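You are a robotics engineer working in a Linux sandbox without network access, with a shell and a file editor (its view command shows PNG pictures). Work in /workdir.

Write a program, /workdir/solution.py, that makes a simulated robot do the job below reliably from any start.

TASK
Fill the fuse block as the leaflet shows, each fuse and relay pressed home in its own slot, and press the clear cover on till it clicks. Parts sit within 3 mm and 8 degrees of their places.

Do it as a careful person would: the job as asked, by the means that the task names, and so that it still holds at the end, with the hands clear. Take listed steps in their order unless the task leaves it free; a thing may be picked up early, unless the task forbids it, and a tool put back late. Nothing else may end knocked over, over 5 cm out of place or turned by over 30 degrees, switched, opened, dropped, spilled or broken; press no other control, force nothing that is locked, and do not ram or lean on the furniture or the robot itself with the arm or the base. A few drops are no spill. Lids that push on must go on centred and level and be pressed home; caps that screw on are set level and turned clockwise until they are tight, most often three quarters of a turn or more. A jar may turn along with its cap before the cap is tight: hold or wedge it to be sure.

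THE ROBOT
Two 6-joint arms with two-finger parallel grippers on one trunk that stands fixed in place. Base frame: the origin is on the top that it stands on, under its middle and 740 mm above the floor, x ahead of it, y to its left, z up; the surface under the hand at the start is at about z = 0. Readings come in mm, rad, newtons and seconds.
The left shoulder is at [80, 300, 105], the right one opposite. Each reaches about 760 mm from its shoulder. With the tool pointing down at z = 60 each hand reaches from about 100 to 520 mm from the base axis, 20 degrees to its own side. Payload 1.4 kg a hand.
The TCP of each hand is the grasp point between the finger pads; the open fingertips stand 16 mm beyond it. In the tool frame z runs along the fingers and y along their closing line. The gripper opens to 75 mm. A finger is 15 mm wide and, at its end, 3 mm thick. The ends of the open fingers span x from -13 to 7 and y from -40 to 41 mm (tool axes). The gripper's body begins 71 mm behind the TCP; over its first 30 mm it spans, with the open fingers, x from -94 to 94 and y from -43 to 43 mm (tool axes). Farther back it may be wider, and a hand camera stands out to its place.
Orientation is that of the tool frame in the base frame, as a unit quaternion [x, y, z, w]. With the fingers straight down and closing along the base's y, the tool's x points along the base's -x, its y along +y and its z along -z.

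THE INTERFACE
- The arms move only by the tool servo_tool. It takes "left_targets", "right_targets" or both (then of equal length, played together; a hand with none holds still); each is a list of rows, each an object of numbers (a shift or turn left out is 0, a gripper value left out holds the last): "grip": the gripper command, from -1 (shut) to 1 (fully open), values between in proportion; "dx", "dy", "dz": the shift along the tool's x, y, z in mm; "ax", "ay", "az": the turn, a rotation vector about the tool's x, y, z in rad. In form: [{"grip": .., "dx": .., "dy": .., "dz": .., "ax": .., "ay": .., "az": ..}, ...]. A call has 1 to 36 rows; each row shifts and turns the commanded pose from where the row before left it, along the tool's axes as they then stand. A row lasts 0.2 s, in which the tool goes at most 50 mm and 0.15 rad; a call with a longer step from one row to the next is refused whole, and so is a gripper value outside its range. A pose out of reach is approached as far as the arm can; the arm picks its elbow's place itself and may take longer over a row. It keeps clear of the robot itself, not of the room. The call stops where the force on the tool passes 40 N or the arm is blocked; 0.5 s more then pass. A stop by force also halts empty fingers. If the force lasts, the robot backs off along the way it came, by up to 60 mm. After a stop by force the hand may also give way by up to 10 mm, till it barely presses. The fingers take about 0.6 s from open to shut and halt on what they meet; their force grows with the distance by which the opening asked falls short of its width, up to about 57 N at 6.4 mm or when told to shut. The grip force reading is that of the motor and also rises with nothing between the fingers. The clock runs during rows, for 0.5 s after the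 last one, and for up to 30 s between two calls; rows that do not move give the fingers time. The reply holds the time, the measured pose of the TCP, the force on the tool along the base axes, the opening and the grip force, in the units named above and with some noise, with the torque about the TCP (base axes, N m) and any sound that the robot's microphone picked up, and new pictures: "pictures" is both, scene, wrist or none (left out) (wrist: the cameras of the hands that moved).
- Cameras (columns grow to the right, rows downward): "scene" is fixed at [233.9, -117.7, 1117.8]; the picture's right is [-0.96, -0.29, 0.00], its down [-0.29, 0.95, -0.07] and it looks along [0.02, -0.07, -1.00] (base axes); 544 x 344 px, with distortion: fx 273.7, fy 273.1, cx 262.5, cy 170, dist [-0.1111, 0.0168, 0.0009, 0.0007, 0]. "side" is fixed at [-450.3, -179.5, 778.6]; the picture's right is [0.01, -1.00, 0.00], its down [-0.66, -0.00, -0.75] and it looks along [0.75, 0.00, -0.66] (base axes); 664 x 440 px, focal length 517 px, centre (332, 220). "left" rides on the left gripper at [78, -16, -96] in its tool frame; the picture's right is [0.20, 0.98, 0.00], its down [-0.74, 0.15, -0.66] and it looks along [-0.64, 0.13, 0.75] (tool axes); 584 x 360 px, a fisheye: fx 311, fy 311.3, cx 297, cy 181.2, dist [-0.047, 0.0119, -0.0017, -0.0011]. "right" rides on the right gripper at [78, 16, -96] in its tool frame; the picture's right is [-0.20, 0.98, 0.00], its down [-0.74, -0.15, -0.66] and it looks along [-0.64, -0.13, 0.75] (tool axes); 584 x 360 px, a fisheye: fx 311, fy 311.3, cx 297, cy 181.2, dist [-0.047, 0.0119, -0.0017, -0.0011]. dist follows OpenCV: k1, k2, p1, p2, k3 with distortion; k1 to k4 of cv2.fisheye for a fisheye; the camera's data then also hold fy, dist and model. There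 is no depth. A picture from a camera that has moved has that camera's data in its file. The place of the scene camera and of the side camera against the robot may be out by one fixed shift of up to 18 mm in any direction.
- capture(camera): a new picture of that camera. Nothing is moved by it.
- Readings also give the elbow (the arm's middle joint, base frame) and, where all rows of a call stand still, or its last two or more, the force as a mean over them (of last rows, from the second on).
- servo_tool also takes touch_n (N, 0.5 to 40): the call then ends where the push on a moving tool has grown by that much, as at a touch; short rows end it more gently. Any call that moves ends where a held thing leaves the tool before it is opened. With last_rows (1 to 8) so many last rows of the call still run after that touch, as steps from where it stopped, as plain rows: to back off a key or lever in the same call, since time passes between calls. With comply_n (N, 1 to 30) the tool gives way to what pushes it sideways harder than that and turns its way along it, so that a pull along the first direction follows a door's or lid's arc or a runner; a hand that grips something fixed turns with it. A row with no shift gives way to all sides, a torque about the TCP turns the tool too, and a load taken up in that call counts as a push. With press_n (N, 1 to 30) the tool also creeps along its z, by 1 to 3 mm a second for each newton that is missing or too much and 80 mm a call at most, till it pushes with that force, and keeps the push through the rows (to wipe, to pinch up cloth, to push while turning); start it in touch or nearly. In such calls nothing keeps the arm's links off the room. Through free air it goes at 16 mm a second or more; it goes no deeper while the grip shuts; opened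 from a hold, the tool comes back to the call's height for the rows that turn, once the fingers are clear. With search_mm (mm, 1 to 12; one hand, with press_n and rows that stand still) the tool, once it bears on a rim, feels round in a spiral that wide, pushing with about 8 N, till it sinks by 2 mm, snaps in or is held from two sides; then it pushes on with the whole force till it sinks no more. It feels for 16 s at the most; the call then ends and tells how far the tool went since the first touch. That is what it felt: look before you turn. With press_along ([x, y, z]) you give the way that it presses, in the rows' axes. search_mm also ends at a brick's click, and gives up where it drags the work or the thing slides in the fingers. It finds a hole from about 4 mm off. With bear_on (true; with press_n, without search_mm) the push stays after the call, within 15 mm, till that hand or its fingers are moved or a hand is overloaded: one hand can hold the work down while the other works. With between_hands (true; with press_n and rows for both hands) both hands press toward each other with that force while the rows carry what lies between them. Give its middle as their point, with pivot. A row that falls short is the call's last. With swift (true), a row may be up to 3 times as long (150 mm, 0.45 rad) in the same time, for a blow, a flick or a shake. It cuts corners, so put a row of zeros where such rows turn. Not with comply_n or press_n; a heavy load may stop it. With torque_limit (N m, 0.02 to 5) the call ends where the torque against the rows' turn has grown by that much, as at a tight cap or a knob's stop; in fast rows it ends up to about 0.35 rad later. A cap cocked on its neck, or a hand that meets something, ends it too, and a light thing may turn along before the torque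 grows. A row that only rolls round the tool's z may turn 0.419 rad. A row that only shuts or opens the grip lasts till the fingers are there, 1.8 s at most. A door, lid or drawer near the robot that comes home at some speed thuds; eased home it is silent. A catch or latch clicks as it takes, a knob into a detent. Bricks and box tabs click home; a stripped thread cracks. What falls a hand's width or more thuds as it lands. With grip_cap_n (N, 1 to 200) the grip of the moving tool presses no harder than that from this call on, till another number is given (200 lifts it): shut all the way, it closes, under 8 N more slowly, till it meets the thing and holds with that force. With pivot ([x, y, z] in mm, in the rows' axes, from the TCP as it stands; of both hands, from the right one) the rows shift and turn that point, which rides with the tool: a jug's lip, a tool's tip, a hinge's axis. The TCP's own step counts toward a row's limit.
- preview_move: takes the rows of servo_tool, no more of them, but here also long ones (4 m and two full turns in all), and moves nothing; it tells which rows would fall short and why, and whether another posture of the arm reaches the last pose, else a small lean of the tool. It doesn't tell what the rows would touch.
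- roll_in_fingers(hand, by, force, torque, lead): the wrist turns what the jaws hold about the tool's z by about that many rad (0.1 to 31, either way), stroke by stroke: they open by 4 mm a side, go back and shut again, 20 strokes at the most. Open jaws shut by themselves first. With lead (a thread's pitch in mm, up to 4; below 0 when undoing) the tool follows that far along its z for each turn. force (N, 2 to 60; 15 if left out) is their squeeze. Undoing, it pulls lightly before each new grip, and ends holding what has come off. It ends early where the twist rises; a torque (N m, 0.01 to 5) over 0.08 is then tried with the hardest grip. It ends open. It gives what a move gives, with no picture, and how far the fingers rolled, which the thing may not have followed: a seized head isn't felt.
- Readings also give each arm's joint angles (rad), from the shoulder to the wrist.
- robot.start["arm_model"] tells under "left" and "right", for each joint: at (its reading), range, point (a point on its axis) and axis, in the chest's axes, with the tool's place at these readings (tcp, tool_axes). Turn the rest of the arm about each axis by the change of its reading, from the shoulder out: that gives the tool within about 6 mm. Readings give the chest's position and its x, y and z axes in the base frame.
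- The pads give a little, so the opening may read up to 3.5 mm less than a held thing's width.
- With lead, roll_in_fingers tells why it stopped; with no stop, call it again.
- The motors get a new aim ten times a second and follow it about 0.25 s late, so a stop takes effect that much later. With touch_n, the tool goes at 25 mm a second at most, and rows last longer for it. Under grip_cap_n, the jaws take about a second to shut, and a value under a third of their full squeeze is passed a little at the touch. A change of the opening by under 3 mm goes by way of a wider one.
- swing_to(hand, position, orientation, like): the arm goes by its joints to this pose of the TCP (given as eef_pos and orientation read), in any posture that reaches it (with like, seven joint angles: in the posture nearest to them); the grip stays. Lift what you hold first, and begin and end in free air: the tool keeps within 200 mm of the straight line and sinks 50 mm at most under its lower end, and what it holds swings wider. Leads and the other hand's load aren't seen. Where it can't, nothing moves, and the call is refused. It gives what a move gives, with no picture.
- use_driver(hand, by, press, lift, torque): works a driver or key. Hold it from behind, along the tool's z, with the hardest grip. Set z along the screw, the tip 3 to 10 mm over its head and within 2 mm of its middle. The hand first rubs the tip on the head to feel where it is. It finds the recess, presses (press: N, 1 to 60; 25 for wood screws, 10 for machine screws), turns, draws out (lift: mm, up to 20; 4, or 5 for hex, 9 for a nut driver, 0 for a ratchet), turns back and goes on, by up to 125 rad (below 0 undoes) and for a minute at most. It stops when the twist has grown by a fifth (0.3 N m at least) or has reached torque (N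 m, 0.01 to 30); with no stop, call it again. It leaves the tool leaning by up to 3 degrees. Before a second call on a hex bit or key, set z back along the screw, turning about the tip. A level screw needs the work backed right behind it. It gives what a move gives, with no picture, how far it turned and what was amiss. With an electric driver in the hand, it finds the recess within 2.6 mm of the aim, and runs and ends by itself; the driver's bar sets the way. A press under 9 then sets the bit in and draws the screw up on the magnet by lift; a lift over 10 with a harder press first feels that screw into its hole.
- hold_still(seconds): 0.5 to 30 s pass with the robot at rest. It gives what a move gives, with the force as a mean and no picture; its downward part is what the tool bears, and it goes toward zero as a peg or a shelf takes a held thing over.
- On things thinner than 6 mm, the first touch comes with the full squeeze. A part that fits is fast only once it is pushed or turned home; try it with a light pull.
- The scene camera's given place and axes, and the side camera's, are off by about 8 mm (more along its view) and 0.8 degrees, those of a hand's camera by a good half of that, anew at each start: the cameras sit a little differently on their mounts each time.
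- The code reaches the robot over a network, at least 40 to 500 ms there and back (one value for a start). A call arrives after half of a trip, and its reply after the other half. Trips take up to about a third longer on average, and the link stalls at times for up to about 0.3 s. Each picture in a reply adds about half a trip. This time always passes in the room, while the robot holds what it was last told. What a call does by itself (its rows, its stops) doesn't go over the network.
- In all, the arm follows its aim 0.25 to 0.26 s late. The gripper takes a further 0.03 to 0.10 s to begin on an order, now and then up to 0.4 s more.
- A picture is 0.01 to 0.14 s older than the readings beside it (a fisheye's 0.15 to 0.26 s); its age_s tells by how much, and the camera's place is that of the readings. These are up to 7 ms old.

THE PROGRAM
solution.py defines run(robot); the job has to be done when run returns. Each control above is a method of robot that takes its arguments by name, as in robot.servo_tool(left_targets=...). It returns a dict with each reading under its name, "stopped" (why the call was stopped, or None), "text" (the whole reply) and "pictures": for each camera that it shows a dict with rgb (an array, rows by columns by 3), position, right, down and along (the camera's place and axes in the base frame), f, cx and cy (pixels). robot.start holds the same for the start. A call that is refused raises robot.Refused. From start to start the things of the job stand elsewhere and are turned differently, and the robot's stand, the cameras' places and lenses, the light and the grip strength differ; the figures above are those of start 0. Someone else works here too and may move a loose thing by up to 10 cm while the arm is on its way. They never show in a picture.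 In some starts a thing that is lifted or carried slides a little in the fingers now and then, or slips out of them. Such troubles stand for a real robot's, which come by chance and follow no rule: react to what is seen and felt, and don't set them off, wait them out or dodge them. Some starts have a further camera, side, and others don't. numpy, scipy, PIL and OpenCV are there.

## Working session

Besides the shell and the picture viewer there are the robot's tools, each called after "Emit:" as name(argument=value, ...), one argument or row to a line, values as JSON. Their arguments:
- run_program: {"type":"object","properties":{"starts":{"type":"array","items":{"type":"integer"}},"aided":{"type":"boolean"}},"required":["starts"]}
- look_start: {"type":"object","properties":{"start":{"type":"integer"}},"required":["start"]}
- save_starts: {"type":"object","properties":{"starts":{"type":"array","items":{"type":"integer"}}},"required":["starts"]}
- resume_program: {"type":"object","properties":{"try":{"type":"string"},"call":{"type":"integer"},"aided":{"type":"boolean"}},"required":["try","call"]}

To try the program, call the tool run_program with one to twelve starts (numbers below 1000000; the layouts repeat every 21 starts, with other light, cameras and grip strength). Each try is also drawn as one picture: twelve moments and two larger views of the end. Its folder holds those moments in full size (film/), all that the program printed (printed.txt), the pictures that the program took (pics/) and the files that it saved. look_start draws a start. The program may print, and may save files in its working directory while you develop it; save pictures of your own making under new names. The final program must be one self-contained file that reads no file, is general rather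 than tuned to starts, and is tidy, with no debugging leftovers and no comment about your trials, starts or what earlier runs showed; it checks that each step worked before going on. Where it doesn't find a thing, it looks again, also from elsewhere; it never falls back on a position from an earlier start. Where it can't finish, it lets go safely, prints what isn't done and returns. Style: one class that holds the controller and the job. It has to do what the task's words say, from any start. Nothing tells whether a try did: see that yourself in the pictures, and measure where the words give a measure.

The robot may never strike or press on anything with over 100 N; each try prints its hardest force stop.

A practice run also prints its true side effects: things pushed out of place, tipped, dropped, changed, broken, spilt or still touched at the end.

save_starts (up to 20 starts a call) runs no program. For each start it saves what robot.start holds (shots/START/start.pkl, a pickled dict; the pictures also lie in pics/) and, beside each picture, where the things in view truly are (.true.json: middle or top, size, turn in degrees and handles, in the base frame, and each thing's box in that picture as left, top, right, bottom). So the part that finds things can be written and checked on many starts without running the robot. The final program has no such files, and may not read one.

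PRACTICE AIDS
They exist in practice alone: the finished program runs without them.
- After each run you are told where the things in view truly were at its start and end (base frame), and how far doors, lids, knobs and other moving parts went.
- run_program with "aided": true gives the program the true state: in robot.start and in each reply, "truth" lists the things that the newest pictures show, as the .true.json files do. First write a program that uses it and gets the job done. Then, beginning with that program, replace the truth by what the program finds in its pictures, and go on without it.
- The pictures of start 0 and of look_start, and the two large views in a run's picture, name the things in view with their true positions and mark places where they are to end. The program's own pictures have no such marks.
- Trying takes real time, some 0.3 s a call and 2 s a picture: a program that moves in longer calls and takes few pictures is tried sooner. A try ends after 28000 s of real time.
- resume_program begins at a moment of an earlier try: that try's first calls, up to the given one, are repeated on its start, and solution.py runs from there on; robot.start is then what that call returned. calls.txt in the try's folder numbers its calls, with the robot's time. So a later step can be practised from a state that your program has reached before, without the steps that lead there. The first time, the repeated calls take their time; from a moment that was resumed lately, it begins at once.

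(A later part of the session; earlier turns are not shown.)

```bash
cd /workdir; cat tmp/t_boot.py; cat src/b_motion.py
```

```text
import sys,glob,json,os; sys.path[:0]=['/workdir']
from devutil import *
from multiprocessing import Pool
LAY={}
def truth_of(s):
    T=[]
    for k in range(s%21,40,21):
        for f in glob.glob('/workdir/shots/%d/pics/*.true.json'%k):
            d=json.load(open(f)); T+=d if isinstance(d,list) else d.get('things',d.get('truth',[]))
    return T
def one(s):
    cv2.setNumThreads(1)
    st=pickle.load(open('/workdir/shots/%d/start.pkl'%s,'rb')); j=FuseBlockJob(Record(start=st)); j.trace=lambda *a:None
    P=[]
    def send(arm,path,**k):
        for q in path: P.append((arm,q)); arm.command=arm.joints=q
        return True
    j.send=send; j.width=lambda a:a.opening
    def calibrate(arm):
        used=[]
        for _ in range(3):
            used.append(j.calibration_posture(arm,used)); j.travel(arm,used[-1])
        raise StopIteration
    j.calibrate=calibrate; t0=time.time()
    try: j.get_bearings()
    except StopIteration: res='ok'
    except Setback as e: res='FAIL '+str(e)
    L=[t for t in truth_of(s) if t['name']=='leaflet']; lf=''
    if L:
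        L=L[0]; F=pose((*L['centre'][:2],0),turn(Z*L['yaw']*DEG))@pose((0,-96.5,0)); d=difference(F,j.leaflet); lf='leaf %s %.0f'%(d[:2].round(),d[5]/DEG)
    return '%d L%d %s block %s %.0f %s %s %.0fs'%(s,s%21,res,j.block[:2,3].round(),heading(j.block[:,0])/DEG,lf,j.worker.name,time.time()-t0)
if __name__=='__main__':
    S=[int(a) for a in sys.argv[1:]] or sorted(int(d) for d in os.listdir('/workdir/shots') if int(d)>=1000)
    with Pool(2) as p:
        for r in p.imap(one,S): print(r,flush=True)
class FuseBlockJob:
    """The controller of both arms, and the job that they do."""

    def __init__(self, robot):
        self.robot = robot
        self.reply = robot.start
        self.random = np.random.default_rng(0)
        self.arms = [self.make_arm(name, sign) for name, sign in (("right", 1), ("left", -1))]
        self.worker = self.helper = self.busy = None
        self.block = self.leaflet = self.cover = None
        self.holders, self.parts, self.failed_grips = [], [], []
        self.latched, self.shyness = False, 0
        places = [(kind, colour, (x, y, 0)) for kind, colour, x, y in PLAN]
        places.append(("cover", "black", (LEDGE_Z + LID[2] - FACE_Z) * Z))
        self.slots = [Record(kind=kind, colour=colour, place=pose(place), part=None, tries=0, setbacks=0)
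                      for kind, colour, place in places]
        self.face, self.face_patches = self.draw_face()

    # ---- The arms' state ----

    def make_arm(self, name, sign):
        model = self.reply["arm_model"][name]
        base = np.array([*np.round(model["point"][0][:2], -1), round(self.reply["chest position"][2])])
        arm = Record(name=name, sign=sign, base=base, stand=pose(base), offsets=np.zeros(6), mount_error=np.zeros(6),
                     stand_error=np.zeros(5), lag=USUAL_LAG.copy(), opening=FULL_OPENING, load=np.zeros((0, 3)),
                     sightings=[], calibrated=False, adrift=False,
                     parked=np.array([-sign * 1.95, -0.4, 1.7, 1.3, 0, 0]))
        arm.command, arm.joints = self.read_joints(arm), self.read_joints(arm)
        arm.mount = inverse(self.nominal(arm, arm.command)) @ self.make_view(self.reply["pictures"][name]).pose
        return arm

    def read_joints(self, arm):
        """The joint readings, with both arms counted alike and sharpened by the finer reading of the TCP."""
        read = self.reply[arm.name + "_joint angles"]
        joints = np.array([arm.sign * read[0], read[1], read[3], read[4],
                           arm.sign * (read[5] - np.pi / 2), arm.sign * read[6]])
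        lever = slopes(lambda values: self.nominal(arm, values)[:3, 3], joints)
        missing = self.reply[arm.name + "_eef_pos"] - self.nominal(arm, joints)[:3, 3]
        return joints + lever.T @ np.linalg.solve(lever @ lever.T + 1e4 * np.eye(3), missing)

    def take_reply(self, arm, reply, path=()):
        """Notes where the joints are now; the first one trails its motor on the side that it came from."""
        self.reply = reply
        for sound in re.findall(r"\w+", " ".join(re.findall(r"heard:(.*)", reply["text"]))):
            self.latched = LATCH_SOUNDS.get(sound, self.latched)
        read, swing = self.read_joints(arm), arm.joints[0]
        for angle in [joints[0] for joints in path if abs(joints[0] - read[0]) > 0.015] + [read[0]]:
            swing = np.clip(swing, angle - BACKLASH, angle + BACKLASH)
        arm.joints = np.r_[swing, read[1:]]

    @staticmethod
    def nominal(arm, joints):
        """The pose of the tool as the robot itself reckons it."""
        return chain(pose(arm.base), joints)[-1]

    @staticmethod
    def frames(arm, joints):
        return chain(arm.stand, joints + arm.offsets + sag(joints))

    def tool(self, arm, joints=None):
        """The true pose of the tool."""
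        return self.frames(arm, arm.joints if joints is None else joints)[-1]

    def camera(self, arm, joints=None):
        return self.tool(arm, joints) @ arm.mount @ nudge(arm.mount_error)

    @staticmethod
    def joints_for(arm, tool, spare=0.04):
        """The joint readings at which the tool truly has a pose, or None if it is out of reach or behind the trunk."""
        joints = solve_joints(arm.stand, tool)
        if joints is None:
            return None
        joints = joints - arm.offsets
        joints = joints - sag(joints)
        inside = (joints > LOWER + spare).all() and (joints < UPPER - spare).all()
        inside = inside and arm.sign * joints[0] < abs(heading(-arm.base))
        return joints if inside and joints[2] > 0.33 + 8 * min(spare, 0.04) else None

    def posture(self, arm, tool):
        joints = self.joints_for(arm, tool, 0.0)
        if joints is None:
            raise Setback("a pose is out of reach")
        return joints

    def width(self, arm):
        return self.reply[arm.name + "_width"]

    # ---- Keeping clear ----

    @staticmethod
    def hand_points(arm, opening):
        """Points on the outside of the gripper and its camera, in the tool frame."""
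        finger = FINGER + opening / 2 * Y
        body = [(x, y, z) for x in np.linspace(-92, 8, 5) for y in np.linspace(-43, 43, 7) for z in (-68, -95)]
        stalk = np.linspace((-10, 0, -105), arm.mount[:3, 3], 5)
        housing = apply(arm.mount, corners((-13, -13, -22), (13, 13, 3)))
        return np.vstack([finger, finger * (1, -1, 1), body, stalk, housing])

    @staticmethod
    def link_balls(frames):
        """Balls that hold the arm's links, from the elbow to the gripper's motor: middles and radii."""
        forearm = apply(frames[2], np.linspace((-60, 0, 0), (-60, 0, 245), 6))
        wrist = np.vstack([frames[3][:3, 3], apply(frames[3], [(-45, 0, 74), (0, 0, 74)]),
                           apply(frames[5], [(0, 0, 30), (0, 0, 60)])])
        return np.vstack([forearm, wrist]), np.r_[np.full(6, 42), 42, 38, 38, 32, 32]

    def gaps(self, arm, joints, solids, hand):
        """How far each point of the arm stays from the solids and from the rest of the robot.

        The last gap is that of the wrist from the first joint's axis, near which the robot cannot follow rows.
        """
        frames = self.frames(arm, joints)
        balls, radii = self.link_balls(frames)
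        points = np.vstack([apply(frames[-1], hand), balls])
        radii = np.r_[np.zeros(len(hand)), radii]
        gaps = np.min([distance_to_rod(points, x0 * X + z0 * Z, x1 * X + z1 * Z) - radius
                       for x0, z0, x1, z1, radius in TRUNK], 0)
        for other in self.arms:
            foot = other.base * (1, 1, 0)
            post = np.minimum(distance_to_rod(points, foot, other.base) - 58,
                              distance_to_rod(points, foot + (0, -73, 35), foot + (0, 73, 35)) - 42)
            if other is arm:
                post = np.minimum(post, distance_to_rod(points, frames[1][:3, 3], frames[2][:3, 3]) - 38)
                post[len(hand):len(hand) + 7] = np.inf
            else:
                theirs = self.frames(other, other.command if arm is self.busy else other.parked)
                spine = [frame[:3, 3] for frame in theirs[1:4]] + [apply(theirs[-1], (0, 0, -50))]
                for start, end, radius in zip(spine, spine[1:], (50, 80, 115)):
                    post = np.minimum(post, distance_to_rod(points, start, end) - radius)
            gaps = np.minimum(gaps, post)
        outward = apply(inverse(frames[0]), frames[4][:3, 3])[0]
        return np.r_[np.minimum(gaps - self.shyness, distance_to_solids(points, solids)) - radii, outward - 50]

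    def room(self, arm, joints, solids, hand):
        return self.gaps(arm, joints, solids, hand).min()

    def furniture(self):
        """The solids that the arm passes over on its way, taken tall enough for any part on them."""
        solids = [solid(pose(), (-2000, -2000, -100), (2000, 2000, 40 if self.cover else 60))]
        solids.append(solid(self.block, (-100, -65, -FACE_Z), (100, 65, 30)))
        if self.cover and not self.cover.carried:
            solids.append(solid(self.cover.frame, (-105, -70, -LID[2]), (105, 70, 20)))
        return solids + self.backdrop()

    def backdrop(self):
        """The solids of the leaflet and of the wall behind it."""
        board = self.leaflet @ pose(axes=turn(-X * LEAN))
        return [solid(board, (-220, -2, -10), (220, 175, 305)),
                solid(self.block, (-2000, BENCH_HIGH[1], -100), (2000, 900, 2000))]

    # ---- Moving ----

    def rows(self, arm, path):
        """The steps of the tool that lead along a path of joint readings."""
        frames = [self.nominal(arm, joints) for joints in [arm.command] + list(path)]
        return [dict(zip(("dx", "dy", "dz", "ax", "ay", "az"), map(float, difference(a, b))))
                for a, b in zip(frames, frames[1:])]

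    def allowed(self, arm, path):
        """As much of a short path as the robot will follow, which keeps clear of itself."""
        if min(self.room(arm, joints, [], self.hand_points(arm, self.width(arm))) for joints in path) > 30:
            return path
        reply = self.robot.preview_move(**{arm.name + "_targets": self.rows(arm, path[:36])})
        short = re.search(r"fall short: row (\d+)", reply["text"])
        return path[:int(short[1]) - 1] if short else path

    def servo(self, arm, rows, path=(), **options):
        """Plays rows that lead along a path, and takes in the reply."""
        try:
            self.take_reply(arm, self.robot.servo_tool(**{arm.name + "_targets": rows}, **options), path)
        except self.robot.Refused as refusal:
            arm.command, arm.adrift = arm.joints, True
            raise Setback("the robot refused a move") from refusal
        return self.reply

    def send(self, arm, path, still=0, **options):
        """Plays joint readings as rows of the tool, in as many calls as it takes; False if it was stopped."""
        rows = self.rows(arm, path) + [{"dx": 0.0} for _ in range(still)]
        rows[0]["grip"] = 2 * arm.opening / FULL_OPENING - 1
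        pictures = options.pop("pictures", "none")
        for first in range(0, len(rows), 36):
            last = first + 36 >= len(rows)
            reply = self.servo(arm, rows[first:first + 36], path[first:first + 36],
                               pictures=pictures if last else "none", **options)
            if reply["stopped"]:
                arm.command, arm.adrift = arm.joints, True
                return False
            short = re.search(r"out of reach.*?row (\d+)", reply["text"])
            arm.adrift |= bool(short)
            if short and len(path):
                # The robot keeps clear of itself by more than was thought, and has dropped the remaining rows.
                row = min(first + int(short[1]), len(path))
                arm.command = [arm.command, *path][row - 1]
                self.shyness = min(self.shyness + 6, 24)
                return False
        if len(path):
            arm.command = path[-1]
        return True

    def in_steps(self, arm, start, goal, stride=30.0, twist=0.13):
        """The joint readings on the straight way between two postures, a row apart."""
        count = 1
        while True:
            path = np.linspace(start, goal, count + 1)
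            frames = [self.nominal(arm, joints) for joints in path]
            steps = np.array([difference(a, b) for a, b in zip(frames, frames[1:])])
            excess = max(np.linalg.norm(steps[:, :3], axis=1).max() / stride,
                         np.linalg.norm(steps[:, 3:], axis=1).max() / twist)
            if excess <= 1:
                return list(path[1:])
            count = int(count * excess) + 1

    def way_out(self, arm, joints, solids, hand, margin):
        """Postures that lead away from all that is near, until the arm is a margin clear; None if it is hemmed in."""
        def crowding(values):
            return np.log(np.exp(-self.gaps(arm, values, solids, hand) / 6).sum(keepdims=True))

        stops = [joints]
        while self.room(arm, stops[-1], solids, hand) < margin:
            if len(stops) > 20:
                return None
            step = -0.05 * unit(slopes(crowding, stops[-1], 0.01)[0] * (1, 1, 1, 1, 0.5, 0.5))
            stops.append(np.clip(stops[-1] + step, LOWER + 0.02, UPPER - 0.02))
        return stops

    def route(self, arm, goal, margin):
        """Postures that lead to the goal in free air, or None: straight, over a rise, or along random trees."""
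        solids = self.furniture()
        hand = np.vstack([self.hand_points(arm, max(arm.opening, self.width(arm))), arm.load])
        first, last = (self.way_out(arm, joints, solids, hand, margin + 4) for joints in (arm.command, goal))
        if first is None or last is None:
            return None

        def free(start, end):
            between = self.random.permutation(np.linspace(start, end, 2 + int(np.abs(end - start).max() / 0.04)))
            return all(self.room(arm, joints, solids, hand) >= margin for joints in between)

        def raised(joints):
            return np.clip(joints + (0, -0.14, 0, 0.04, 0, 0), LOWER + 0.05, UPPER - 0.05)

        start, end = first.pop(), last.pop()
        for stops in ([start, end], [start, raised((start + end) / 2), end], [start, raised(start), raised(end), end]):
            if all(free(a, b) for a, b in zip(stops, stops[1:])):
                return first + stops + last[::-1]
        trees = ([[start]], [[end]])
        for attempt in range(600):
            tree, other = trees[attempt % 2], trees[1 - attempt % 2]
            aim = self.random.uniform((-2.4, -1.0, 0.6, 0.2, -0.9, -1.9), (1.8, 0.8, 2.5, 1.5, 0.9, 1.9))
            aim[0] *= arm.sign
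            branch = min(tree, key=lambda stops: np.linalg.norm((stops[-1] - aim)[:5]))
            new = branch[-1] + unit(aim - branch[-1]) * self.random.uniform(0.15, 0.7)
            if not (LOWER < new).all() or not (new < UPPER).all() or not free(branch[-1], new):
                continue
            tree.append(branch + [new])
            meeting = min(other, key=lambda stops: np.linalg.norm((stops[-1] - new)[:5]))
            if free(new, meeting[-1]):
                stops = (tree[-1] + meeting[::-1])[::1 - 2 * (attempt % 2)]
                first.append(stops.pop(0))
                while stops:
                    stops = stops[next((i for i in range(len(stops) - 1, 0, -1) if free(first[-1], stops[i])), 0):]
                    first.append(stops.pop(0))
                return first + last[::-1]
        return None

    def restate_command(self, arm):
        """Sets the commanded pose anew, since a stop leaves it unknown by some millimetres."""
        tool = self.nominal(arm, arm.command)
        try:
            self.take_reply(arm, self.robot.swing_to(
                hand=arm.name, position=tool[:3, 3].tolist(),
                orientation=Rotation.from_matrix(tool[:3, :3]).as_quat().tolist(),
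                like=[float(angle) for angle in self.reply[arm.name + "_joint angles"]]))
            arm.adrift = False
        except self.robot.Refused:
            pass

    def travel(self, arm, goal, **options):
        """Takes the arm through free air to a posture; if the robot shies from the way there, it tries another."""
        for _ in range(3):
            if arm.adrift or np.abs(arm.command - arm.joints).max() > 0.045:
                self.restate_command(arm)
            stops = self.route(arm, goal, 35) or self.route(arm, goal, 20) or self.route(arm, goal, 8)
            if stops is None:
                self.shyness = max(self.shyness - 6, 0)
                break
            path = [joints for a, b in zip(stops, stops[1:]) for joints in self.in_steps(arm, a, b)]
            if self.send(arm, path, **options):
                return
            if self.reply["stopped"]:
                raise Setback(self.reply["stopped"])
            if np.abs(arm.command - goal).max() < 0.3:
                break
        raise Setback("there is no clear way")

    def glide(self, arm, goal, stride=15.0, lag=False, **options):
        """Takes the tool in a straight line to a pose, aiming off by its lag if asked; False if it was stopped."""
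        start = self.tool(arm, arm.command)
        step = difference(start, self.tool(arm, self.posture(arm, goal) + arm.lag) if lag else goal)
        count = int(max(np.linalg.norm(step[:3]) / stride, np.linalg.norm(step[3:]) / 0.1)) + 1
        path = [self.posture(arm, start @ nudge(step * (i + 1) / count)) for i in range(count)]
        return self.send(arm, path, **options)

    def move_by(self, arm, shift, stride=4.0, **options):
        """Shifts the commanded pose in a straight line; False if the arm was stopped."""
        return self.glide(arm, shifted(self.tool(arm, arm.command), shift), stride, **options)

    def rise(self, arm, height):
        """Takes the tool straight up, by as much of a height as is within reach."""
        tool = self.tool(arm, arm.command)
        for share in (1, 0.7, 0.4):
            if self.joints_for(arm, shifted(tool, share * height * Z), 0) is not None:
                self.move_by(arm, share * height * Z, 10)
                return

    def set_opening(self, arm, opening, **options):
        arm.opening = float(np.clip(opening, 0, FULL_OPENING))
        self.send(arm, [], still=2, **options)

    def shut(self, arm):
        """Shuts a hand in one go, which leaves a standing fuse no time to topple."""
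        arm.opening = 0.0
        self.servo(arm, [{"grip": -1.0}] * 2)

    def settle(self, arm, goal, tolerance, tries=3):
        """Brings the tool to a pose by the same short way down, again and again, aiming off by what it missed."""
        target, near, above = (self.posture(arm, shifted(goal, height * Z)) for height in (0, 7, 14))
        for attempt in range(tries):
            path = self.in_steps(arm, arm.command, near + arm.lag, 15) if attempt else []
            path += self.in_steps(arm, (path or [arm.command])[-1], above + SIDEWAYS + arm.lag, 15)
            path += list(np.array([(above + SIDEWAYS + near) / 2, near, (near + target) / 2, target]) + arm.lag)
            if not self.send(arm, path, still=1):
                raise Setback("the arm was stopped on its way")
            miss = apply(self.tool(arm), TIP) - apply(goal, TIP)
            self.trace('miss', miss)
            if np.linalg.norm(miss * (1, 1, 0.5)) < tolerance * (1 + 0.3 * attempt):
                return
            arm.lag = np.clip(arm.lag + (0.8 if attempt == 0 else 0.5) * (target - arm.joints), -0.04, 0.04)
        if np.linalg.norm(miss) > 7:
            arm.lag, arm.adrift = USUAL_LAG.copy(), True
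            raise Setback("the hand does not get to its place")
```

```bash
cd /workdir; cat src/y_job.py; cat src/a_head.py
```

```text
    # ---- The job ----

    def draw_in(self, arm):
        """Shuts a hand and draws it straight in toward its shoulder, out of any nook that it starts in."""
        self.set_opening(arm, 0)
        outward = (self.tool(arm, arm.command)[:3, 3] - arm.base) * (1, 1, 0)
        self.move_by(arm, -unit(outward) * np.clip(np.linalg.norm(outward) - 210, 0, 120), 20)

    def use(self, arm):
        """Gives the table to one arm, with the other one parked; an arm is calibrated when it is first used."""
        if arm is not self.busy:
            self.travel(self.busy, self.busy.parked)
            self.busy = arm
        if not arm.calibrated:
            self.calibrate(arm)

    def get_bearings(self):
        """Finds the block and the leaflet, and calibrates the arm that is nearer to the block's right end."""
        view = self.make_view(self.reply["pictures"]["scene"])
        _, self.block = self.search_block(view, np.array([300.0, 0]), 480, np.arange(0, 360, 5) * DEG)
        self.balance(view, self.block)
        self.leaflet = self.find_leaflet([view], self.block @ pose((0, 270, -FACE_Z)),
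                                         [((500, 340), 8, range(-24, 25, 2)), ((24, 24), 4, range(-2, 3))])
        behind = inverse(self.block) @ self.leaflet
        right_end = apply(self.block, 80 * X)
        self.worker, self.helper = sorted(self.arms, key=lambda arm: np.linalg.norm(right_end - arm.base))
        self.busy = self.helper
        self.draw_in(self.helper)
        self.use(self.worker)
        self.leaflet = self.block @ behind
        self.learn_labels(self.worker.sightings)
        for view in self.worker.sightings:
            view.pose = self.camera(self.worker, view.joints)
            self.mask_gripper(view)

    def choose_part(self, slot, last):
        """The loose part that is best for a slot; if none is known, or it is in doubt, the arms search in turn."""
        for arm in (self.worker, self.helper, self.worker, None):
            parts = [part for part in self.known() if part.kind == slot.kind and not part.home]
            best = min((part for part in parts if part.colour == slot.colour), default=None,
                       key=lambda part: (part.failures // 3, not part.sure, part is not last, -round(part.frame[2, 2])))
            if arm is None or best and (best.sure or best.failures % 3 < 2):
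                return best
            for part in parts:
                part.sure = False
            self.use(arm)
            self.survey([])

    def loose_near(self, place, reach, part):
        """The loose parts within reach of a place, apart from one, the nearest first."""
        others = [other for other in self.known() if other is not part and not other.home]
        gaps = [distance_to_solids(place[None], [solid(other.frame, *each) for each in other.shape.boxes])[0]
                for other in others]
        return [others[index] for index in np.argsort(gaps) if gaps[index] < reach]

    def choose_move(self, part, slot):
        """The part to move next and its move: one that lies on the slot, the one given, or a neighbour in its way."""
        empty = {(each.kind, each.colour): each for each in self.slots + [slot]
                 if each.kind == slot.kind and not each.part}
        on_slot = self.loose_near(apply(self.block, slot.place[:3, 3]), part.shape.size[0] / 2 + 3, part)
        options = [(other, empty.get((other.kind, other.colour))) for other in on_slot] + [(part, slot)]
        for chosen, goal in options + [(other, None) for other in self.loose_near(self.middle(part), 70, part)]:
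            move = self.plan(chosen, goal)
            if move and not move.arm.calibrated:
                self.use(move.arm)
                return self.choose_move(part, slot)
            if move:
                return chosen, move
        part.sure = False
        raise Setback("no hand can take it")

    def make_move(self, part, move):
        """Takes a part and puts it down, or stands it in a slot; in a slot for its colour it is pressed home."""
        slot = move.target.slot
        self.use(move.arm)
        self.failed_grips.append(part.frame @ move.pick)
        self.approach(part, move)
        part.sure = False
        self.take(part, move)
        self.failed_grips.pop()
        if not slot:
            known = move.arm is self.worker and move.pick is move.grip and part.flat and part.colour in HUES
            self.put_down(part, move)
            part.sure = known and abs(part.frame[2, 1]) > 0.999
            return
        if slot.colour != part.colour:
            self.insert(part, move, ())
            return
        self.insert(part, move, PRESSES[1:])
        if not self.latched:
            self.press_from_above(part)
        if not self.latched:
            raise Setback("it does not click home")
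        part.frame, part.home, part.sure = move.target.frame, True, True
        slot.part, self.shyness = part, 0

    def recover(self, part, move):
        """Frees the hand after a setback; what it still holds goes back to where it came from."""
        arm, part.sure, part.width = move.arm, False, self.width(move.arm)
        self.use(arm)
        if self.tool(arm)[2, 3] < FACE_Z + 45:
            self.rise(arm, 40)
        if part.carried and part.width > 2.5:
            try:
                self.put_down(part, Record(arm=arm, target=Record(frame=move.source), release=move.opening))
            except Setback:
                pass
        if part.carried:
            frame = self.tool(arm) @ part.hold
            part.frame = shifted(frame, -self.height_above_support(part, frame) * Z)
            self.let_go(part, move)

    def work_on(self, slot, last):
        """Makes one move toward filling a slot; gives the part that it was made with."""
        part = move = None
        try:
            part = self.choose_part(slot, last)
            if part is None:
                slot.tries = MOST_TRIES
                raise Setback("it is nowhere to be seen")
            part, move = self.choose_move(part, slot)
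            self.make_move(part, move)
        except TROUBLES as setback:
            print("%s %s: %s" % (slot.colour, slot.kind, setback))
            slot.setbacks += 1
            if part:
                part.failures += 1
            if move:
                self.recover(part, move)
        if part and not part.sure:
            self.find_again(part)
        return part

    def check_slots(self):
        """Looks at the block from above; a part whose top does not show in its slot is lost."""
        slots = self.slots[:-1]
        tops = [apply(part.frame, grid(part.shape.size[:2] * 0.6, 1).reshape(-1, 3) + part.shape.size[2] * Z)
                for part in (slot.part for slot in slots)]
        middle, spots = self.block[:3, 3], np.array([top.mean(0) for top in tops])
        view = self.look_at([middle], (190, 240),
                            lambda trial: self.shows(trial, spots).min() * unit(trial.pose[:3, 3] - middle)[2] ** 4)
        for slot, top in zip(slots, tops) if view else ():
            pixels = project(view, top)
            colours = sample(view.colours, pixels)
            shown = np.ptp(colours, axis=1) > 22 if slot.colour in HUES else colours.min(1) > 75
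            self.trace('check', shown.mean(), sample(view.free, pixels).min())
            if sample(view.free, pixels).min() > 0.5 and shown.mean() < 0.15:
                self.parts = [part for part in self.parts if part is not slot.part]
                slot.part = None

    def fill_block(self):
        """Goes through the leaflet's steps in order; within a step, the slots nearest to the arm come first."""
        last = None
        while True:
            empty = [slot for slot in self.slots if not slot.part]
            step = [slot for slot in empty if slot.kind == empty[0].kind and slot.tries < MOST_TRIES]
            if not step:
                return
            slot = min(step, key=lambda slot: (slot.setbacks // 5, self.distance_to_slot(slot)))
            slot.tries += 1
            try:
                last = self.work_on(slot, last)
                if slot.kind != "cover" and all(each.part for each in self.slots[:-1]):
                    self.check_slots()
            except TROUBLES as setback:
                print(setback)

    def run(self):
        try:
            self.get_bearings()
            self.survey(list(self.worker.sightings))
            if len(self.parts) < len(PLAN):
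                self.survey([])
            self.fill_block()
            self.travel(self.busy, self.busy.parked)
        except TROUBLES as setback:
            print("Stopped:", setback)
        missing = ["%s %s" % (slot.colour, slot.kind) for slot in self.slots if not slot.part]
        print("Not done: " + ", ".join(missing) if missing else "All parts are home and the cover is on.")


def run(robot):
    FuseBlockJob(robot).run()
"""Fills the fuse block as its leaflet shows and presses the clear cover on.

Lengths are in mm and angles in rad; a pose is a 4 x 4 matrix in the base frame.
"""
import re
from itertools import product
from types import SimpleNamespace as Record

import cv2
import numpy as np
from scipy.optimize import least_squares
from scipy.spatial.transform import Rotation

DEG = np.pi / 180
X, Y, Z = np.eye(3)

# The arms: joint ranges and link lengths.
LOWER = np.array([-2.5, -1.535, 0.035, -1.535, -1.535, -2.059])
UPPER = np.array([2.5, 2.059, 3.054, 1.535, 1.535, 2.059])
LINKS = np.array([[0, 0, 0], [20, 0, 0], [0, 0, 264], [-60, 0, 245], [0, 0, 74], [0, 0, 0]], float)
AXES = (2, 1, 1, 1, 0, 2)
WRIST_TO_TCP = np.array([44, 0, 166.3])
BACKLASH = 0.13 * DEG
SIDEWAYS = np.array([1.2, 0, 0, 0, 1.2, 1.2]) * DEG
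STIFFNESS = np.array([80e3, 80e3, 80e3, 10e3, 10e3, 10e3])  # N mm per rad
USUAL_LAG = np.array([-0.4, -0.15, 0.35, -0.2, -0.3, -0.4]) * DEG
TRUNK = np.array([  # rods as x and z of both ends, and radius: the foot, the space over it, the mast, the head
    (0, 0, 0, 60, 52), (0, 0, 0, 1200, 40), (-10, 130, -150, 530, 40), (-140, 600, -110, 670, 100)])

# The gripper, in the tool frame.
FULL_OPENING = 75.0
TIP = np.array([1.0, 0, 16])
FINGER_PROFILE = (  # z, x of the back edge, thickness; the front edge is straight
    (16, -4, 3), (10, -8, 4), (4, -13, 5), (-6, -22, 7), (-16, -32, 11), (-26, -43, 15), (-36, -54, 19),
    (-48, -75, 23), (-56, -98, 25), (-70, -98, 25))
FINGER_FRONT, FINGER_WIDTH = 6.5, 15

# The block, in a frame on the middle of its face: x along the rows, y toward the relays.
FACE_Z, LEDGE_Z, PLATE_Z = 44.0, 32.0, 10.0
FACE_SIZE, BODY_SIZE, PLATE_SIZE = (189, 118), (198, 128), (260, 148)
BENCH_LOW, BENCH_HIGH = np.array([-650, -370]), np.array([650, 400])  # a wall stands at its far edge
SEARCH_SIZE, BENCH_SIZE, CELL = (1080, 560), (1260, 720), 3
NEAREST_X = -30  # in the base frame; nothing is looked for behind the trunk
LEAFLET_SIZE, LEAN = (420, 297), 27 * DEG
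PLAN = (  # the leaflet's steps in order: kind, colour and place of each part
    ("small", "red", -70, -41), ("small", "blue", -35, -41), ("small", "yellow", 0, -41),
    ("small", "blue", 35, -41), ("small", "red", 70, -41),
    ("maxi", "green", -58, -10), ("maxi", "orange", 0, -10), ("maxi", "green", 58, -10),
    ("relay", "white", -58, 35), ("relay", "grey", 0, 35), ("relay", "grey", 58, 35))
SOCKETS = {  # printed pad, and its slots as x, y, width, depth
    "small": ((23.4, 9.6), ((-4.67, 0, 5.8, 1.4), (4.67, 0, 5.8, 1.4))),
    "maxi": ((33.2, 13.3), ((-8.2, 0, 8.5, 1.4), (8.2, 0, 8.5, 1.4))),
    "relay": ((32, 32), ((0, 8.5, 6.7, 1.4), (0, -8.35, 1.4, 6.7), (-8.4, 0, 1.4, 6.7), (8.4, 0, 1.4, 6.7)))}
MAP_SCALE, MAP_SIZE = 3, (220, 150)
MAT = np.array([81.0, 115, 93])

# The parts, in a frame under the middle of the body: x along the width, z toward the top.
# The cover's handle counts as its body.
BODIES = {"small": (19.1, 5.1, 12.4), "maxi": (29.2, 8.9, 21.6), "relay": (27.4, 27.4, 26.4),
          "cover": (58.6, 13.2, 17.4)}
BLADE_LENGTHS = {"small": 6.6, "maxi": 12.7, "relay": 11.3, "cover": 12}
LID = (197, 127, 48)
STRIPE = np.linspace((-9, -10.5, 26.7), (9, -10.5, 26.7), 10)
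PRESSES = (12, 20, 28, 36)
LATCH_SOUNDS = {"snap": True, "click": True, "pop": False}
MOST_TRIES = 15
HOLDERS = ((200, 92, 18), (200, 56, 18))
HUES = {"red": 2, "orange": 23, "yellow": 46, "green": 136, "blue": 219}


def turn(vector):
    """The rotation matrix of a rotation vector."""
    return cv2.Rodrigues(np.asarray(vector, float))[0]


def turn_vector(matrix):
    return Rotation.from_matrix(matrix[:3, :3]).as_rotvec()


def pose(place=(0, 0, 0), axes=None):
    result = np.eye(4)
    result[:3, 3] = place
    if axes is not None:
        result[:3, :3] = axes
    return result


def nudge(values):
    """The pose of a shift and a rotation vector."""
    return pose(values[:3], turn(values[3:6]))


def difference(a, b):
    """Shift and rotation vector that lead from pose a to pose b, in the axes of a."""
    step = inverse(a) @ b
    return np.r_[step[:3, 3], turn_vector(step)]


def inverse(frame):
    return pose(-frame[:3, 3] @ frame[:3, :3], frame[:3, :3].T)


def apply(frame, points):
    return np.asarray(points, float) @ frame[:3, :3].T + frame[:3, 3]


def shifted(frame, shift):
    return pose(frame[:3, 3] + shift, frame[:3, :3])


def turned(frame, axes, middle):
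    """A frame turned in its own axes about one of its points."""
    return frame @ pose(middle - axes @ middle, axes)


def unit(vector):
    return vector / np.maximum(np.linalg.norm(vector, axis=-1, keepdims=True), 1e-9)


def heading(vector):
    return np.arctan2(vector[1], vector[0])


def raising(up):
    """The least rotation that makes a direction point up."""
    return turn(unit(np.cross(up, Z)) * np.arccos(np.clip(unit(up)[2], -1, 1)))


def levelled(axes):
    """The nearest axes with which a box lies flat on a face."""
    up = axes[:, np.abs(axes[2]).argmax()]
    return raising(up * np.sign(up[2])) @ axes


def downward(yaw, pitch=0.0, roll=0.0):
    """Tool axes with the fingers down, the camera looking along yaw and the tips pitched that way."""
    return turn(Z * yaw) @ turn(-Y * pitch) @ turn(X * roll) @ np.diag([-1.0, 1, -1])


def chain(stand, joints):
    """The frames of the six joints and of the tool."""
    frames, place, axes = [], stand[:3, 3], stand[:3, :3]
    for link, axis, angle in zip(LINKS, AXES, joints):
        place = place + axes @ link
        axes = axes @ turn(np.eye(3)[axis] * angle)
        frames.append(pose(place, axes))
    return frames + [pose(place + axes @ WRIST_TO_TCP, axes)]


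def sag(joints):
    """How far the joints give under the arm's own weight."""
    upper, fore, hand = np.cumsum(joints[1:4])
    wrist = np.sin(hand) * (0.83 + 0.52 * np.cos(joints[4]))
    elbow = wrist + 4.4 * np.sin(fore) - 1.4 * np.cos(fore)
    shoulder = elbow + 7.8 * np.sin(upper)
    return DEG * np.array([0, 0.05 * shoulder, 0.1 * elbow, 0.35 * wrist, 0.31 * np.sin(joints[4]) * np.cos(hand), 0])


def solve_joints(stand, tool):
    """The joint angles that put the tool at a pose, or None where it is too far."""
    tool = inverse(stand) @ tool
    wrist = apply(tool, -WRIST_TO_TCP)
    swing = heading(wrist)
    local = turn(-Z * swing) @ tool[:3, :3]
    pitch = np.arctan2(local[0, 2], local[2, 2]) % (2 * np.pi)
    out = np.hypot(wrist[0], wrist[1]) - LINKS[1, 0] - LINKS[4, 2] * np.sin(pitch)
    up = wrist[2] - LINKS[4, 2] * np.cos(pitch)
    upper, fore = LINKS[2, 2], np.linalg.norm(LINKS[3])
    cosine = (out ** 2 + up ** 2 - upper ** 2 - fore ** 2) / (2 * upper * fore)
    if abs(cosine) > 1:
        return None
    bend = np.arccos(cosine)
    shoulder = np.arctan2(out, up) - np.arctan2(fore * np.sin(bend), upper + fore * cosine)
    elbow = bend + np.arctan2(-LINKS[3, 0], LINKS[3, 2])
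    return np.array([swing, shoulder, elbow, pitch - shoulder - elbow,
                     -np.arcsin(np.clip(local[1, 2], -1, 1)), np.arctan2(local[1, 0], local[1, 1])])


def slopes(function, values, step=1e-4):
    """The Jacobian of a function, by differences."""
    here = function(values)
    return np.stack([(function(values + step * e) - here) / step for e in np.eye(len(values))], -1)


def project(view, points, camera=None):
    """The pixels at which a view shows points."""
    camera = view.pose if camera is None else camera
    local = (np.asarray(points, float) - camera[:3, 3]) @ camera[:3, :3]
    x, y, z, k = local[..., 0], local[..., 1], local[..., 2], view.dist
    if view.fisheye:
        radius = np.hypot(x, y) + 1e-9
        angle = np.minimum(np.arctan2(radius, z), 1.5)
        square = angle * angle
        scale = angle * (1 + square * (k[0] + square * (k[1] + square * (k[2] + square * k[3])))) / radius
        a, b = x * scale, y * scale
    else:
        a, b = x / np.maximum(z, 1), y / np.maximum(z, 1)
        square = np.minimum(a * a + b * b, 2.5)
        scale = 1 + square * (k[0] + square * (k[1] + square * k[4]))
        a, b = (a * scale + 2 * k[2] * a * b + k[3] * (square + 2 * a * a),
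                b * scale + 2 * k[3] * a * b + k[2] * (square + 2 * b * b))
    return np.stack([a, b], -1) * view.focal + view.centre


def rays(view, pixels):
    """The directions in which a view sees pixels."""
    flat = (np.asarray(pixels, float) - view.centre) / view.focal
    bent = np.linalg.norm(flat, axis=-1) + 1e-9
    true, k = bent, view.dist
    for _ in range(10):
        square = true * true
        true = bent / (1 + square * (k[0] + square * (k[1] + square * (k[2] + square * k[3]) * view.fisheye)))
    angle = true if view.fisheye else np.arctan(true)
    local = np.concatenate([flat * (np.sin(angle) / bent)[..., None], np.cos(angle)[..., None]], -1)
    return local @ view.pose[:3, :3].T


def sample(image, pixels, outside=0.0):
    """An image's values at fractional pixels."""
    flat = np.asarray(pixels, np.float32).reshape(-1, 2)
    spots = np.resize(flat, (len(flat) // 256 + 1, 256, 2))
    values = cv2.remap(image, spots, None, cv2.INTER_LINEAR, borderValue=(outside,) * 4)
    return values.reshape((-1,) + image.shape[2:])[:len(flat)].reshape(np.shape(pixels)[:-1] + image.shape[2:])


def grid(size, scale):
    """The points of a level raster around the origin; rows run along y and columns along x."""
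    x, y = ((np.arange(round(s * scale)) + 0.5) / scale - s / 2 for s in size)
    return np.stack(np.broadcast_arrays(x[None], y[:, None], 0.0), -1)


def best_match(image, template):
    """Score and fractional offset from the image's middle at which a template fits best."""
    scores = np.nan_to_num(cv2.matchTemplate(image, template, cv2.TM_CCOEFF_NORMED))
    _, score, _, (column, row) = cv2.minMaxLoc(scores)
    offset = np.array([column, row]) - (np.array(scores.shape[::-1]) - 1) / 2
    for axis, (line, at) in enumerate(((scores[row], column), (scores[:, column], row))):
        if not 0 < at < len(line) - 1:
            return 0.0, offset
        offset[axis] += (line[at - 1] - line[at + 1]) / min(2 * (line[at - 1] - 2 * line[at] + line[at + 1]), -1e-9)
    return score, offset


def corners(low, high):
    return np.array(list(product(*zip(low, high))), float)


def box(size, foot=(0, 0, 0)):
    """The two corners of a box that stands on a point."""
    return np.array([(-0.5, -0.5, 0), (0.5, 0.5, 1)]) * size + foot


def solid(frame, low, high):
    """An obstacle: the box between two corners in a frame."""
    low, high = np.array(low, float), np.array(high, float)
    return inverse(frame @ pose((low + high) / 2)), (high - low) / 2


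def distance_to_solids(points, solids):
    result = np.full(len(points), np.inf)
    for to_box, half in solids:
        beyond = np.abs(apply(to_box, points)) - half
        result = np.minimum(result, np.linalg.norm(np.maximum(beyond, 0), axis=1) + np.minimum(beyond.max(1), 0))
    return result


def distance_to_rod(points, start, end):
    along = np.clip((points - start) @ (end - start) / ((end - start) @ (end - start)), 0, 1)
    return np.linalg.norm(points - start - along[:, None] * (end - start), axis=1)


def make_shape(boxes, spacing=1.5):
    """A thing made of boxes, the first being its body, with points along their edges."""
    boxes, edges = np.array(boxes, float), []
    for index, (low, high) in enumerate(boxes):
        for along, first, second in product(range(3), (0, 1), (0, 1)):
            length = high[along] - low[along] - 2.4
            for place in np.linspace(1.2, 1.2 + length, 2 + int(length / spacing)) if length > 0 else ():
                a, b = (along + 1) % 3, (along + 2) % 3
                point = low + np.eye(3)[along] * place
                point[a], point[b] = boxes[index, first, a], boxes[index, second, b]
                edges.append((point, np.eye(3)[along], np.eye(3)[a] * (2 * first - 1), np.eye(3)[b] * (2 * second - 1),
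                              np.full(3, index)))
    points, ways, first, second, index = np.array(edges).transpose(1, 0, 2)
    keep = (index[:, 0] == 0) | (points[:, 2] != 0)
    return Record(boxes=boxes, points=points[keep], ways=ways[keep], faces=np.stack([first, second], 1)[keep],
                  on_body=index[keep, 0] == 0, middle=boxes[0].mean(0), size=np.ptp(boxes[0], axis=0),
                  corners=np.vstack([corners(*box) for box in boxes]))


def part_shape(kind):
    if kind == "cover":
        return make_shape([box(BODIES[kind]), box(LID, (0, 0, -LID[2]))])
    length = BLADE_LENGTHS[kind]
    return make_shape([box(BODIES[kind])] + [box((wide - 0.6, deep - 0.6, length), (x, y, -length))
                                             for x, y, wide, deep in SOCKETS[kind][1]])


def hidden_by(boxes, points, eye):
    """Which points lie behind one of the boxes, seen from the eye."""
    way = eye - points
    way = np.where(np.abs(way) < 1e-6, 1e-6, way)[:, None]
    low, high = (boxes[:, 0] + 0.05 - points[:, None]) / way, (boxes[:, 1] - 0.05 - points[:, None]) / way
    return (np.maximum(np.minimum(low, high).max(-1), 0) < np.minimum(np.maximum(low, high).min(-1), 1)).any(-1)


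def ramp(values, low, high):
    return np.clip((values - low) / (high - low), 0, 1)


def slant(frame):
    """How far a tool's fingers are from pointing straight down."""
    return np.arccos(np.clip(-frame[2, 2], -1, 1))


def box_orientations(step=10 * DEG):
    """Axes in which a box can lie, evenly spread: first those flat on a face, then all others."""
    flat = [turn(Z * yaw) @ turn(axis * np.pi / 2) for axis in (0 * X, X, Y) for yaw in np.arange(0, np.pi, step / 2)]
    spread = Rotation.random(round(8 * np.pi ** 2 / step ** 3), random_state=0)
    return np.vstack([flat, spread[np.abs(spread.as_quat()).argmax(1) == 3].as_matrix()]), len(flat)


def finger_edges():
    """Points along the edges of one finger, with its pad at y = 0."""
    z, back, thickness = np.array(FINGER_PROFILE[::-1], float).T
    levels = np.r_[np.arange(16, -14, -3), np.arange(-14, -48, -4), -48, -50, -52, -54, -56, -70]
    backs, thick = np.minimum(np.interp(levels, z, back), -FINGER_WIDTH / 2), np.interp(levels, z, thickness)
    points = [np.c_[backs, share * thick, levels] for share in (0, 0.5, 1)]
    points += [np.c_[np.full(len(levels), FINGER_FRONT), share * thick, levels] for share in (0, 1)]
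    return np.vstack(points + [TIP, TIP + thick[0] * Y])


FINGER = finger_edges()
FINGER_END = FINGER[FINGER[:, 2] > 3] * (1, 0, 1)
ORIENTATIONS, FLAT_COUNT = box_orientations()
SHAPES = {kind: part_shape(kind) for kind in BODIES}
BARE_BODIES = {kind: make_shape([box(size)]) for kind, size in BODIES.items()}
RIM = np.vstack([np.linspace((-0.3, 0.5, 0), (0.3, 0.5, 0), 4) @ turn(Z * quarter * np.pi / 2) for quarter in range(4)])
PECKS = grid((7.5, 9.5), 2).reshape(-1, 3)
FLIPS = [np.eye(3), turn(X * np.pi)]
CUBE_TURNS = FLIPS + [turn(sign * axis * np.pi / 2) for axis in (X, Y) for sign in (1, -1)]


class Setback(Exception):
    """A step did not work."""


TROUBLES = (Setback, ValueError, cv2.error)  # the last two come from a fit that a poor picture leaves without data
```

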